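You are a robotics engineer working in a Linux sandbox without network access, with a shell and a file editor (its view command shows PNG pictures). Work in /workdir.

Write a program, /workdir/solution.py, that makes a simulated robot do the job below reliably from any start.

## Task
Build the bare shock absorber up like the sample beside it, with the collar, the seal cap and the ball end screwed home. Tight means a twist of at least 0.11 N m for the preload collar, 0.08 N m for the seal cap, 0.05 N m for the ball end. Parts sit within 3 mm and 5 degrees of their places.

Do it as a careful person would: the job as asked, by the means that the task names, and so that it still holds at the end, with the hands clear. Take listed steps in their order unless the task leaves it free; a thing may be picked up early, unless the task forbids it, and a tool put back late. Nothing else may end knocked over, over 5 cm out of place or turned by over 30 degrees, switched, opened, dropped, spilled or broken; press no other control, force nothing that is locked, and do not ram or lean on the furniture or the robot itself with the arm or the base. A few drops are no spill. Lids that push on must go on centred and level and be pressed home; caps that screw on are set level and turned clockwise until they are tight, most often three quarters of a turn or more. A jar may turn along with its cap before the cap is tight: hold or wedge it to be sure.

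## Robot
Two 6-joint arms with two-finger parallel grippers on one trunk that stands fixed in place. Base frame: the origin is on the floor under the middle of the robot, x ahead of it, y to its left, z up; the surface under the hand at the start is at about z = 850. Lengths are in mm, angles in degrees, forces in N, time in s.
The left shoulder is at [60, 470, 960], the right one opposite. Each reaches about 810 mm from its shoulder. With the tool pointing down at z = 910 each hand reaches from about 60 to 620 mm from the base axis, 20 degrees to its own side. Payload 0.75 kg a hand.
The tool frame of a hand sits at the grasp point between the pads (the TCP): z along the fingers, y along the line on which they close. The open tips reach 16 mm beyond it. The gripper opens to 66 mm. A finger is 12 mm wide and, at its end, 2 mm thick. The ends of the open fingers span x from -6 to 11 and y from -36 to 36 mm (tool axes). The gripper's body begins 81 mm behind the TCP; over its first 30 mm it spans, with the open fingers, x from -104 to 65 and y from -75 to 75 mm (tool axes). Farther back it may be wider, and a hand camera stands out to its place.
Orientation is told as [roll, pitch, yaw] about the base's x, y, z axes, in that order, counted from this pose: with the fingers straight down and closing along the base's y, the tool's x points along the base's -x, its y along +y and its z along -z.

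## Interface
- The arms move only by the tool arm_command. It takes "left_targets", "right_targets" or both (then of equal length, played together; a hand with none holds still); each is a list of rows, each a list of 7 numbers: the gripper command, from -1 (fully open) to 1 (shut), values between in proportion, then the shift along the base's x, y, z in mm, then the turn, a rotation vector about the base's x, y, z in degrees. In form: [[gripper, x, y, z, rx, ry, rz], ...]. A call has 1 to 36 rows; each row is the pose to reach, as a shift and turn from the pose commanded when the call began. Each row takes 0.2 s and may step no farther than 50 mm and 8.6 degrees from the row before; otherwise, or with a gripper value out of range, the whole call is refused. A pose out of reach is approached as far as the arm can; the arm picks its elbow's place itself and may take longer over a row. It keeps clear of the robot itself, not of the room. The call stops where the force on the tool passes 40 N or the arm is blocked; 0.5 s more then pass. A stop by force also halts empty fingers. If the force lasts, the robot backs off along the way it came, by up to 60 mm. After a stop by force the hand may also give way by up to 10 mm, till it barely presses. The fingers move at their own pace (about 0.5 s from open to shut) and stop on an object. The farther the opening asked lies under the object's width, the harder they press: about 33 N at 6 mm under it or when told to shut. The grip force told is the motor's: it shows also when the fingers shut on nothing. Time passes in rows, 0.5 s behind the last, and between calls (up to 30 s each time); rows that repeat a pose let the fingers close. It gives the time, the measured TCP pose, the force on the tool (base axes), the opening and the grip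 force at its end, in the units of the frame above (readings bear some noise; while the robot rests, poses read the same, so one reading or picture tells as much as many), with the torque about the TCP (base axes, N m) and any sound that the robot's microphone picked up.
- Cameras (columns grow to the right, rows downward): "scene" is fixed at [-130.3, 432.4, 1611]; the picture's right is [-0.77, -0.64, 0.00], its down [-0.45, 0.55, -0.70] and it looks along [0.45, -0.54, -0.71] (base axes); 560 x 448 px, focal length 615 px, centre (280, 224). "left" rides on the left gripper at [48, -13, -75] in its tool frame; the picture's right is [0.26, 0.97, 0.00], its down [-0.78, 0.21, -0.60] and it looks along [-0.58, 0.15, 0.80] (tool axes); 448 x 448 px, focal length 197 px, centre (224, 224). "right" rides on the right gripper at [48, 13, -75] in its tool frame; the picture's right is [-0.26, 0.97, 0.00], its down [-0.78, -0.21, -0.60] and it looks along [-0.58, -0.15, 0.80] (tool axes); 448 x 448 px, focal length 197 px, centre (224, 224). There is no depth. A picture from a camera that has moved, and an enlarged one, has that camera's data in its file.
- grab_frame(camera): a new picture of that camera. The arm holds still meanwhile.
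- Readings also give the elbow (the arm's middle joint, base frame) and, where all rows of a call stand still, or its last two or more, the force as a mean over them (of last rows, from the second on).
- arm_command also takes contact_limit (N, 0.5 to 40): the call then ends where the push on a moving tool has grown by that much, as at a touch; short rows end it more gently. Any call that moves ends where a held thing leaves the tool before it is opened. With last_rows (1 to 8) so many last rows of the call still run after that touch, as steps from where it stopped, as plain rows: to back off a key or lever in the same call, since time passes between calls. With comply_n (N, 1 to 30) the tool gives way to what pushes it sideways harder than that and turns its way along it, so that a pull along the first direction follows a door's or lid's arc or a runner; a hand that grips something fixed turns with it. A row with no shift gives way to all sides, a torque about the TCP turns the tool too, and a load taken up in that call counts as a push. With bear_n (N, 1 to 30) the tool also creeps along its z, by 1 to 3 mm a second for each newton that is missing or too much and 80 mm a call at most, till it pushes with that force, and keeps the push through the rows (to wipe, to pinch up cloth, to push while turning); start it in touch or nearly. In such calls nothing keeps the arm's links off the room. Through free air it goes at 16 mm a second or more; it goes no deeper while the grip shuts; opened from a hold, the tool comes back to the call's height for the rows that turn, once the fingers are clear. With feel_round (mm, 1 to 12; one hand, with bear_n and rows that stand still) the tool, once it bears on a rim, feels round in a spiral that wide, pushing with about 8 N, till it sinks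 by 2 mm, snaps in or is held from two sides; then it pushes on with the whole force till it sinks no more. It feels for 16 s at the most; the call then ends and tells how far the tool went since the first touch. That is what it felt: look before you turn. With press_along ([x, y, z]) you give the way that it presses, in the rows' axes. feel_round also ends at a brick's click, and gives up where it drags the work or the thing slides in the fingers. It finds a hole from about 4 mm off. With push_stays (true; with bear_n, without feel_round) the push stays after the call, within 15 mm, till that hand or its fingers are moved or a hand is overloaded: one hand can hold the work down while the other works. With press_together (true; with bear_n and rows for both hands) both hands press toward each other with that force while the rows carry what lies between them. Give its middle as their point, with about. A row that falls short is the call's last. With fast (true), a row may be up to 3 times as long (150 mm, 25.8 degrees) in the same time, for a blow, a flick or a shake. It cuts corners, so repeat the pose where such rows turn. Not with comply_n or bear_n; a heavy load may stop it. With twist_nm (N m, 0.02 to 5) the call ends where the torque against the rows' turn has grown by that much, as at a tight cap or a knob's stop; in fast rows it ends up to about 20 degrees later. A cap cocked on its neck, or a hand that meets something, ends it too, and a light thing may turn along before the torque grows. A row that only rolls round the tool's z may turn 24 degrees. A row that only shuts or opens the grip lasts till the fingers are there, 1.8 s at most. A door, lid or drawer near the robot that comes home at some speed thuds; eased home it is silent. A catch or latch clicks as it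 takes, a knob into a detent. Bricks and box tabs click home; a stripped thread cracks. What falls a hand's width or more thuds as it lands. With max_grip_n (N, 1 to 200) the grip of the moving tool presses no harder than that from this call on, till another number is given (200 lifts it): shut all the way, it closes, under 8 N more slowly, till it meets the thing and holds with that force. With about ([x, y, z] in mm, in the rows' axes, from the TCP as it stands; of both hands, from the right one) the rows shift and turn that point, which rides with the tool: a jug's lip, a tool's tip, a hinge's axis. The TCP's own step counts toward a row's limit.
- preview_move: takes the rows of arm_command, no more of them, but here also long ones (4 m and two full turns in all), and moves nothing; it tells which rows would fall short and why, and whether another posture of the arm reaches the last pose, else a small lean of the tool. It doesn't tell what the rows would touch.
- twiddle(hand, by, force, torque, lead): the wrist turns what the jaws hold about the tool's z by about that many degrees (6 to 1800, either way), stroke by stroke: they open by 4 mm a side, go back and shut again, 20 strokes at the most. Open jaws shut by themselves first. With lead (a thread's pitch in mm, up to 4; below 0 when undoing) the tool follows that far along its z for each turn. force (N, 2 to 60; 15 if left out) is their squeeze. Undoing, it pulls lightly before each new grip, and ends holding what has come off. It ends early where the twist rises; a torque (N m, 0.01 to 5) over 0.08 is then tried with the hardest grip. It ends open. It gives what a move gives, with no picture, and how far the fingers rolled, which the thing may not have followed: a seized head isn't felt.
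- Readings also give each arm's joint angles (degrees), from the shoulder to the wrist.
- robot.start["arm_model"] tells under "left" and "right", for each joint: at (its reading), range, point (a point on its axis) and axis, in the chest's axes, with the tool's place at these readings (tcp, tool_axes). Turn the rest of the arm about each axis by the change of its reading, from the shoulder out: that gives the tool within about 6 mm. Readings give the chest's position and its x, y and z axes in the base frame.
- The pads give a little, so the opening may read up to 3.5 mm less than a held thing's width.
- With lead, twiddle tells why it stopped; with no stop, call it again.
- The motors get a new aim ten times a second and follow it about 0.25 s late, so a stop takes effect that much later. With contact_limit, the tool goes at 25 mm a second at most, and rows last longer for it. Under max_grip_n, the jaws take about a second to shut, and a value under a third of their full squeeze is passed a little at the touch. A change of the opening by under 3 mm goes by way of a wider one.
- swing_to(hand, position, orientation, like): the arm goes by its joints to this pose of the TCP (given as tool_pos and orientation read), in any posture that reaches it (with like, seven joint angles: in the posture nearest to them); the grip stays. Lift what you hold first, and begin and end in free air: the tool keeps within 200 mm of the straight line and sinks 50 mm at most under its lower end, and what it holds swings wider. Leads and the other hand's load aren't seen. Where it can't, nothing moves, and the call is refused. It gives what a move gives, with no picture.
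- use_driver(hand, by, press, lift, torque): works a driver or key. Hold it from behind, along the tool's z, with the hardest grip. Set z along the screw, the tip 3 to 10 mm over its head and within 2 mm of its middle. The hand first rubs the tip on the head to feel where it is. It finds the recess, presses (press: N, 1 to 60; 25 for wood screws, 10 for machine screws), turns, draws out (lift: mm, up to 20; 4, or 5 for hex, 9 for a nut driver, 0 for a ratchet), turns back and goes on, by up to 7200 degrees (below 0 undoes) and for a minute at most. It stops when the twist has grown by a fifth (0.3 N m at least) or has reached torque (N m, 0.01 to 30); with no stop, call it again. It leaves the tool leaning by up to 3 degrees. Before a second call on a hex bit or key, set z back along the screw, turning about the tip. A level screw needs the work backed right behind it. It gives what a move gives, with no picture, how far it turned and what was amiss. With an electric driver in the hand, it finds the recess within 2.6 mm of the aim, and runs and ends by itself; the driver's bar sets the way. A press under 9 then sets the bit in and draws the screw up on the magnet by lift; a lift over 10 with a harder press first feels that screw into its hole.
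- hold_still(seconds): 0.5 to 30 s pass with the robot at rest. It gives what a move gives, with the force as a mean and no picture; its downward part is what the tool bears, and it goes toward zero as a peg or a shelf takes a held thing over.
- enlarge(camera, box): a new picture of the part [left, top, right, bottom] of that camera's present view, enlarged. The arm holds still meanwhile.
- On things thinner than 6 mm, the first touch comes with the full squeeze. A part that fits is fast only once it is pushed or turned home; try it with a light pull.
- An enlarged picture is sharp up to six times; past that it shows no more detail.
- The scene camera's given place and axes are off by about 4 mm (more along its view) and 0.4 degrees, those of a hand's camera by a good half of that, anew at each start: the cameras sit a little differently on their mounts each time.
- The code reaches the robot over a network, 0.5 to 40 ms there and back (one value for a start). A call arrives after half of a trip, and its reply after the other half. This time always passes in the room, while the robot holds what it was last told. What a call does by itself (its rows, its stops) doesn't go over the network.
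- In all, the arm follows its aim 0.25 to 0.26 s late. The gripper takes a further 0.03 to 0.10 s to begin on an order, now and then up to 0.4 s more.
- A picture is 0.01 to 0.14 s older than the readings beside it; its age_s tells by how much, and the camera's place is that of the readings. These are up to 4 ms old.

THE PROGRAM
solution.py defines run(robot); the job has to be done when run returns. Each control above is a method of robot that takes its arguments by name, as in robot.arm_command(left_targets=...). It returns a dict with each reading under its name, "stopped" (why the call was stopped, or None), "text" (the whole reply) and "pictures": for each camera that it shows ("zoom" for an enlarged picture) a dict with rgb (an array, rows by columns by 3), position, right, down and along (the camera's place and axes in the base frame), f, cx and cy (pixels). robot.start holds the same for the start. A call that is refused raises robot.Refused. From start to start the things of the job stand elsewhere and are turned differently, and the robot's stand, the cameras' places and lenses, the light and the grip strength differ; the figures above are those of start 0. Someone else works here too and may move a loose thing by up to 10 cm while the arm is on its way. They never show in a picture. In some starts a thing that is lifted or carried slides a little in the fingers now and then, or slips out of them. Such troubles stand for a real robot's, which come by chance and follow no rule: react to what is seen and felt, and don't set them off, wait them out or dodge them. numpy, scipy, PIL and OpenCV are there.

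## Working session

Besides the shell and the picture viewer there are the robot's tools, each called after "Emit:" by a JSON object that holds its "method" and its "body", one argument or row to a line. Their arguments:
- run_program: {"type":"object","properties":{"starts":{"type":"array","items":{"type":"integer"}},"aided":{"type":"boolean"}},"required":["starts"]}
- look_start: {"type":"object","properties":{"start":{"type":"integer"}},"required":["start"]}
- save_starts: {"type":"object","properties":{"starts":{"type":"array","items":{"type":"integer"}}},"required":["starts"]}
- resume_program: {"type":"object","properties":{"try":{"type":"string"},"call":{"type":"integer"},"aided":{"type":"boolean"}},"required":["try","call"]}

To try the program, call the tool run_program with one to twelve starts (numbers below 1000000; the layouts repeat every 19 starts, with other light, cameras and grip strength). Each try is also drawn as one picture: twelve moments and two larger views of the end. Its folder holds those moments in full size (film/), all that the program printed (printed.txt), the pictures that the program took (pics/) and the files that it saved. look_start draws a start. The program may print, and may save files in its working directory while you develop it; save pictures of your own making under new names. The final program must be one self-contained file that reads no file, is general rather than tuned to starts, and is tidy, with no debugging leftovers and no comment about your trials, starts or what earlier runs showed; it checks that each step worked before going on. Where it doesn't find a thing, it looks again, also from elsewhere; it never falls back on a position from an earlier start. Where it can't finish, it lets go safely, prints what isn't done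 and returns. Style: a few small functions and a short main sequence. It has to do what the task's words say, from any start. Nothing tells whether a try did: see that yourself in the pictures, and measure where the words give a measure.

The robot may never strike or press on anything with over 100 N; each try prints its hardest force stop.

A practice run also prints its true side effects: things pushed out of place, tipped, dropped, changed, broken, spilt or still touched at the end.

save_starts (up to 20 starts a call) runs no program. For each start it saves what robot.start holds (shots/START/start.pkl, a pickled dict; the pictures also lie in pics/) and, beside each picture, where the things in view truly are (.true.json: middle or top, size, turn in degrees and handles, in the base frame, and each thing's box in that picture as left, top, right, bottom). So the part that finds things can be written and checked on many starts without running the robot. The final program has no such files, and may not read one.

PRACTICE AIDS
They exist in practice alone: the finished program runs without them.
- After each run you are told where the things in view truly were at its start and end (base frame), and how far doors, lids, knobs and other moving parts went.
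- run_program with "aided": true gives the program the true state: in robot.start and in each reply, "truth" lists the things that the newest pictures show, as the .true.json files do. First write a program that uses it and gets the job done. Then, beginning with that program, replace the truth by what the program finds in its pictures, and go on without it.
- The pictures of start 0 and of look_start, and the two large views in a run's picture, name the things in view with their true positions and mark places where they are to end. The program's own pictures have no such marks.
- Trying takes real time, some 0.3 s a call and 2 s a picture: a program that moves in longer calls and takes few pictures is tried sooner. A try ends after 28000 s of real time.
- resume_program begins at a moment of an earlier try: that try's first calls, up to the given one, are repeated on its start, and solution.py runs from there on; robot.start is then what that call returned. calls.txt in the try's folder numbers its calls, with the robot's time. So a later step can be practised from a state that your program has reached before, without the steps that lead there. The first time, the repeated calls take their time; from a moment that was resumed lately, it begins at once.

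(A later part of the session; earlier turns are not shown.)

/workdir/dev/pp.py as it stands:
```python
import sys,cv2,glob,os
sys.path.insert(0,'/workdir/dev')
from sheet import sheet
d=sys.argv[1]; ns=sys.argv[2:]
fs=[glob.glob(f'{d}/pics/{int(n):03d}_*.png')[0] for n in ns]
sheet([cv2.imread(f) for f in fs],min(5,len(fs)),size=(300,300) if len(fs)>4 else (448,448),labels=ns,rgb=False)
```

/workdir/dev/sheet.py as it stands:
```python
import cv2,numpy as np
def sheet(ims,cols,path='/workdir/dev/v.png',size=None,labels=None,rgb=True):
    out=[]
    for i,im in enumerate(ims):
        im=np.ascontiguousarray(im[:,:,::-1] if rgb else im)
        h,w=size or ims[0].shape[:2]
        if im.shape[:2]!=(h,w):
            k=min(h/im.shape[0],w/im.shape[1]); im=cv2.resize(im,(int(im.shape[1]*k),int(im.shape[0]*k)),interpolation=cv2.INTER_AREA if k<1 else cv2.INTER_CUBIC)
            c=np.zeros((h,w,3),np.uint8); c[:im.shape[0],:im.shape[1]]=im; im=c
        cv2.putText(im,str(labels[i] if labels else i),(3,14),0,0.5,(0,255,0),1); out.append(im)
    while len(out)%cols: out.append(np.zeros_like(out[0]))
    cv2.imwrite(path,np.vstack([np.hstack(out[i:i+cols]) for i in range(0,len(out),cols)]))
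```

View /workdir/runs/048_start6006/film.png

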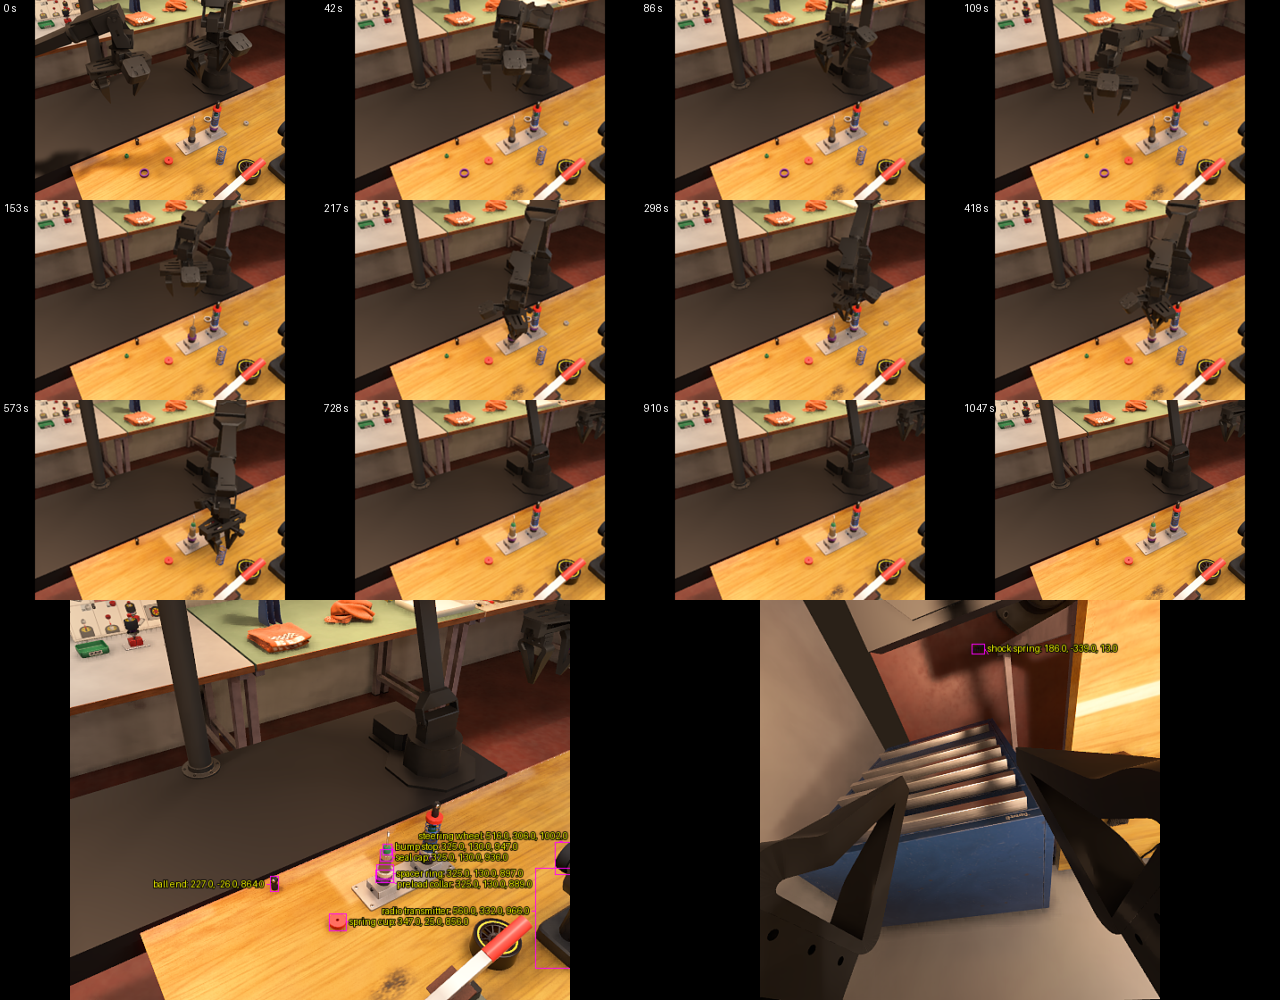

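```bash
cd /workdir; python3 dev/pp.py runs/048_start6006 439 440 441 442 445 458 459 461 465 469
```

```text
(no output)
```

View /workdir/dev/v.png

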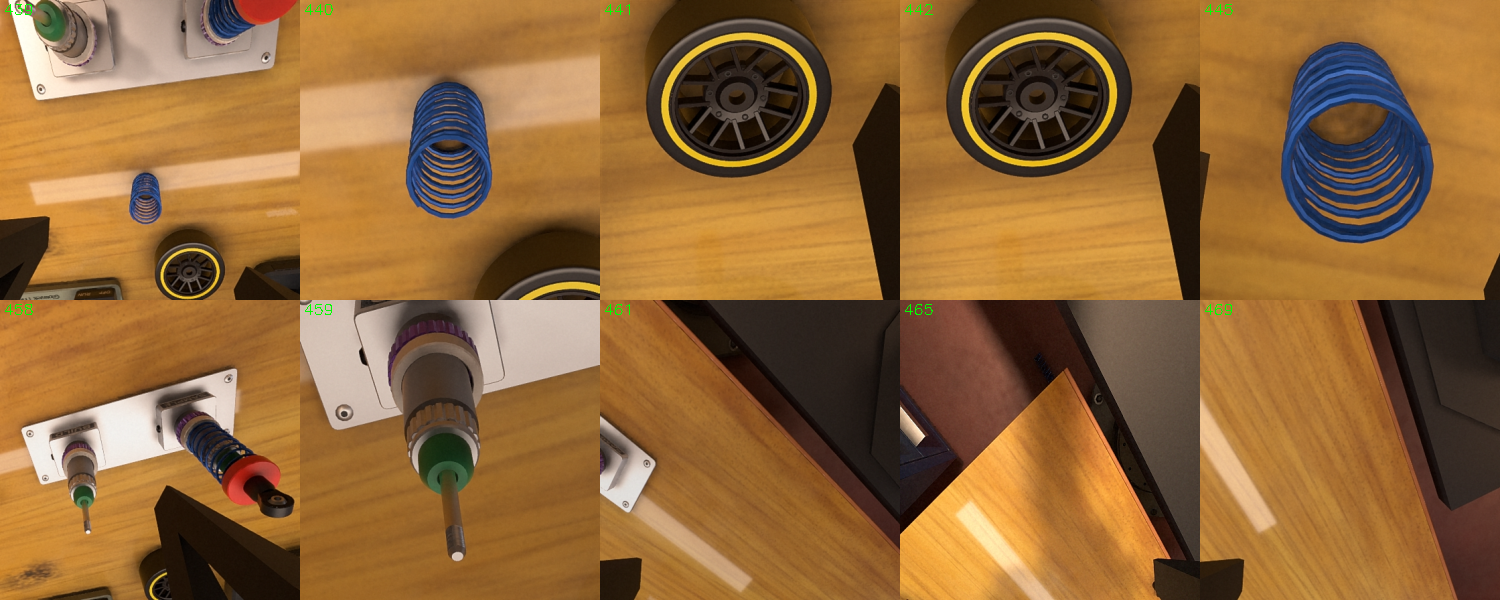

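```bash
cd /workdir; grep -l "left the tool" runs/*/printed.txt runs/*/log.txt 2>/dev/null | sed 's/\/[a-z]*.txt//' | sort -u | tr '\n' ' '; echo; for f in $(grep -l "left the tool" runs/*/log.txt); do echo $f; grep -B8 -m1 "left the tool" $f | grep "TAKE\|PUT\|open 0\|left the tool" | cut -c1-150; done | head -120
```

```text
runs/022_start216 runs/028_start1011 runs/032_start3003 runs/034_start4001 runs/037_start4023 runs/039_start5000 runs/042_start5000 runs/045_start4102 runs/048_start6006 
runs/022_start216/log.txt
 803.9   open 0 r tips [  3.21   3.92 170.49] tilt 13.7 F [-8. -8. -5.] w 10.6 g 31.4 part [  2.22   2.73 167.01]
 803.9 PUT DOWN ball end
 808.9    call 566 arm_command stopped: stopped in row 1 (right hand): the held thing left the tool; the commanded pose is now the measured one ['stop
runs/034_start4001/log.txt
 929.0   open 0 l tips [-17.86 215.35   7.22] tilt 31.9 F [ 2. -1.  1.] w 13.8 g 7.3
 929.9   open 0 l tips [-17.96 215.35   7.22] tilt 31.9 F [0. 0. 1.] w 13.1 g 27.4
 929.9 PUT DOWN bump stop
 940.1    call 282 arm_command stopped: stopped in row 15 (left hand): the held thing left the tool; the commanded pose is now the measured one ['stop
runs/037_start4023/log.txt
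  94.4   open 0 l tips [64.65 67.12  5.46] tilt 7.7 F [ 4. -4.  1.] w 28.0 g 8.8
  95.3   open 0 l tips [64.11 67.67  5.58] tilt 7.8 F [-0. -0. -0.] w 27.2 g 32.0
  95.3 PUT ON preload collar call 48
 101.2    call 49 arm_command stopped: stopped in row 27 (left hand): the held thing left the tool; the commanded pose is now the measured one ['stopp
runs/045_start4102/log.txt
 531.1   open 0 r tips [-90.17 -31.25   3.64] tilt 8.1 F [-0. -1.  0.] w 13.8 g 8.7
 532.1   open 0 r tips [-90.73 -32.55   3.88] tilt 8.5 F [-2. -6. -0.] w 13.3 g 33.1
 533.4    call 359 arm_command stopped: stopped in row 4 (right hand): the held thing left the tool; the commanded pose is now the measured one ['stop
```

```bash
cd /workdir; ls runs/048_start6009/pics | grep png | tail -8 | tr '\n' ' '; echo; ls runs/048_start6002/pics | grep png | tail -75 | tr '\n' ' '; n=$(ls runs/048_start6009/pics | grep png | tail -2 | cut -d_ -f1 | tr '\n' ' '); python3 dev/pp.py runs/048_start6009 $n
```

```text
659_zoom.png 661_zoom.png 662_zoom.png 676_zoom.png 677_zoom.png 679_zoom.png 938_zoom.png 939_zoom.png 
328_zoom.png 329_zoom.png 332_zoom.png 452_zoom.png 453_zoom.png 456_zoom.png 457_zoom.png 458_zoom.png 461_zoom.png 469_zoom.png 470_zoom.png 471_zoom.png 479_zoom.png 480_zoom.png 481_zoom.png 484_zoom.png 491_zoom.png 492_zoom.png 493_zoom.png 505_zoom.png 506_zoom.png 507_zoom.png 508_zoom.png 512_zoom.png 520_zoom.png 521_zoom.png 522_zoom.png 524_zoom.png 525_zoom.png 535_zoom.png 536_zoom.png 539_zoom.png 540_zoom.png 541_zoom.png 544_zoom.png 552_zoom.png 553_zoom.png 554_zoom.png 557_zoom.png 558_zoom.png 574_zoom.png 575_zoom.png 576_zoom.png 578_zoom.png 579_zoom.png 593_zoom.png 594_zoom.png 595_zoom.png 597_zoom.png 598_zoom.png 614_zoom.png 615_zoom.png 619_zoom.png 620_zoom.png 623_zoom.png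 632_zoom.png 633_zoom.png 634_zoom.png 636_zoom.png 637_zoom.png 660_zoom.png 661_zoom.png 665_zoom.png 666_zoom.png 669_zoom.png 677_zoom.png 678_zoom.png 679_zoom.png 681_zoom.png 682_zoom.png 691_zoom.png 692_zoom.png 694_zoom.png 884_zoom.png 885_zoom.png 
```

View /workdir/dev/v.png

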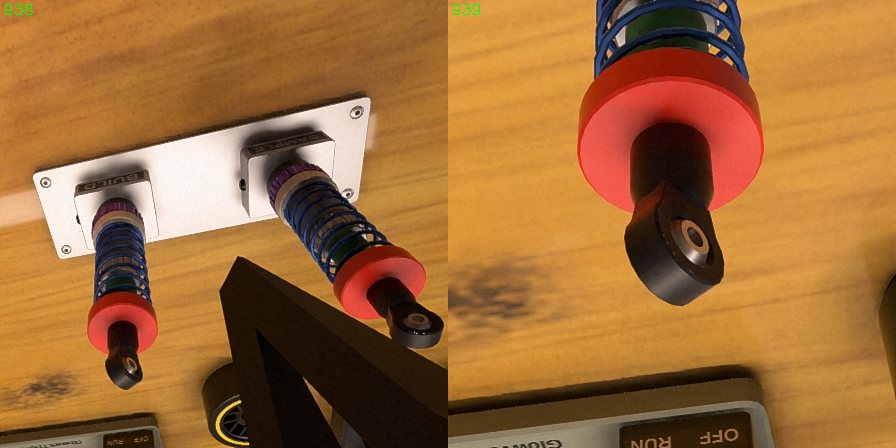

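View /workdir/runs/048_start6009/film.png

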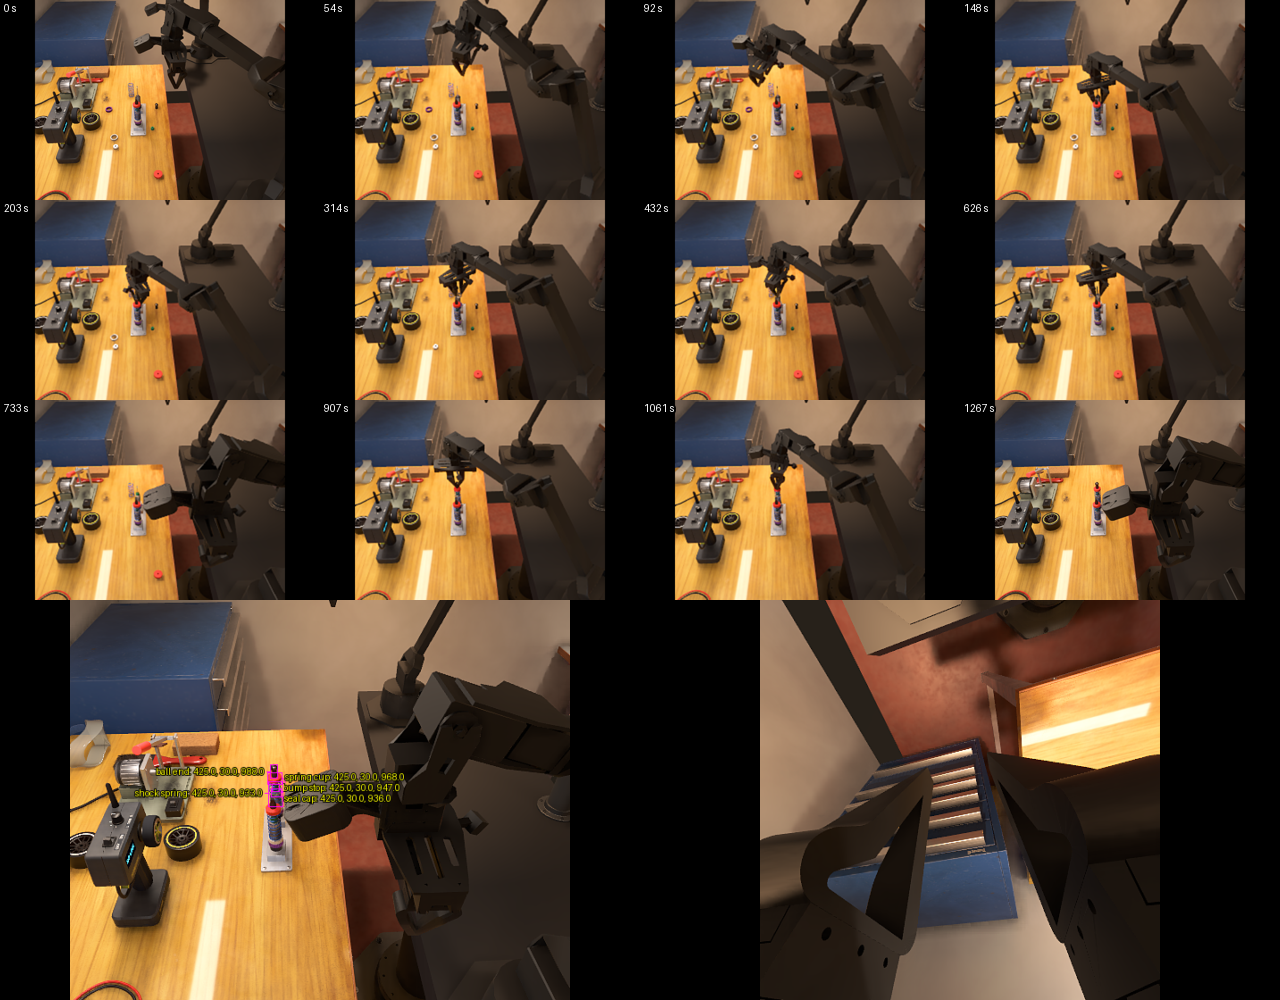

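```bash
cd /workdir; python3 dev/pp.py runs/048_start6002 491 492 493 520 521 522 536 552 553 554 557 558 574 575 576 579 593 594 595 598
```

```text
(no output)
```

View /workdir/dev/v.png

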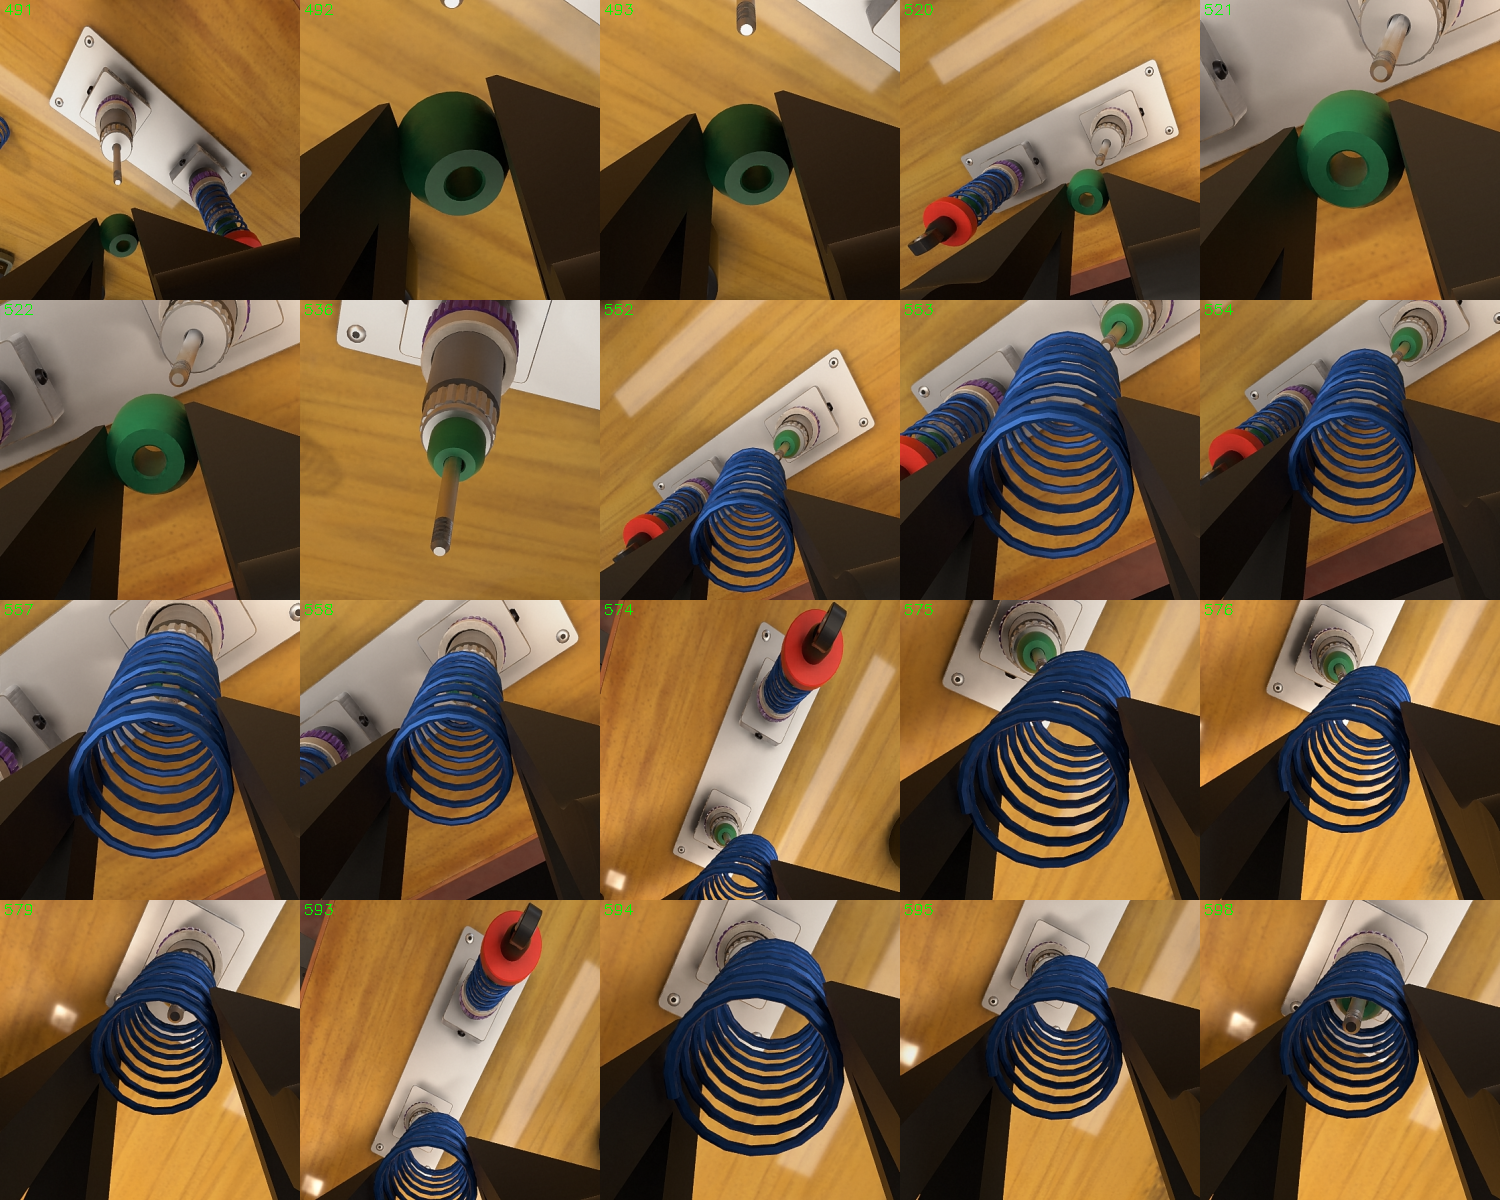

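```bash
cd /workdir; cmp solution.py runs/048_start6011/solution.py && echo "same as the file that ran"; grep -nE "open\(|pickle|truth|time\.|os\.|sys\.|imwrite|imread" solution.py | grep -v "in_the_open"; grep -nE "^(import|from) " solution.py; grep -h "screwed home" runs/048_start60*/printed.txt | awk '{k=$2" "$3; v=$(NF-2); if(!(k in m)||v<m[k])m[k]=v} END{for(k in m)print k, "least", m[k]}'
```

```text
same as the file that ran
7:from collections import Counter
8:from copy import copy
9:from dataclasses import dataclass
10:from itertools import cycle, islice, product
12:import cv2
13:import numpy as np
14:from scipy.optimize import least_squares
15:from scipy.spatial.transform import Rotation
preload collar least 0.20
ball end least 0.11
seal cap least 0.17
```

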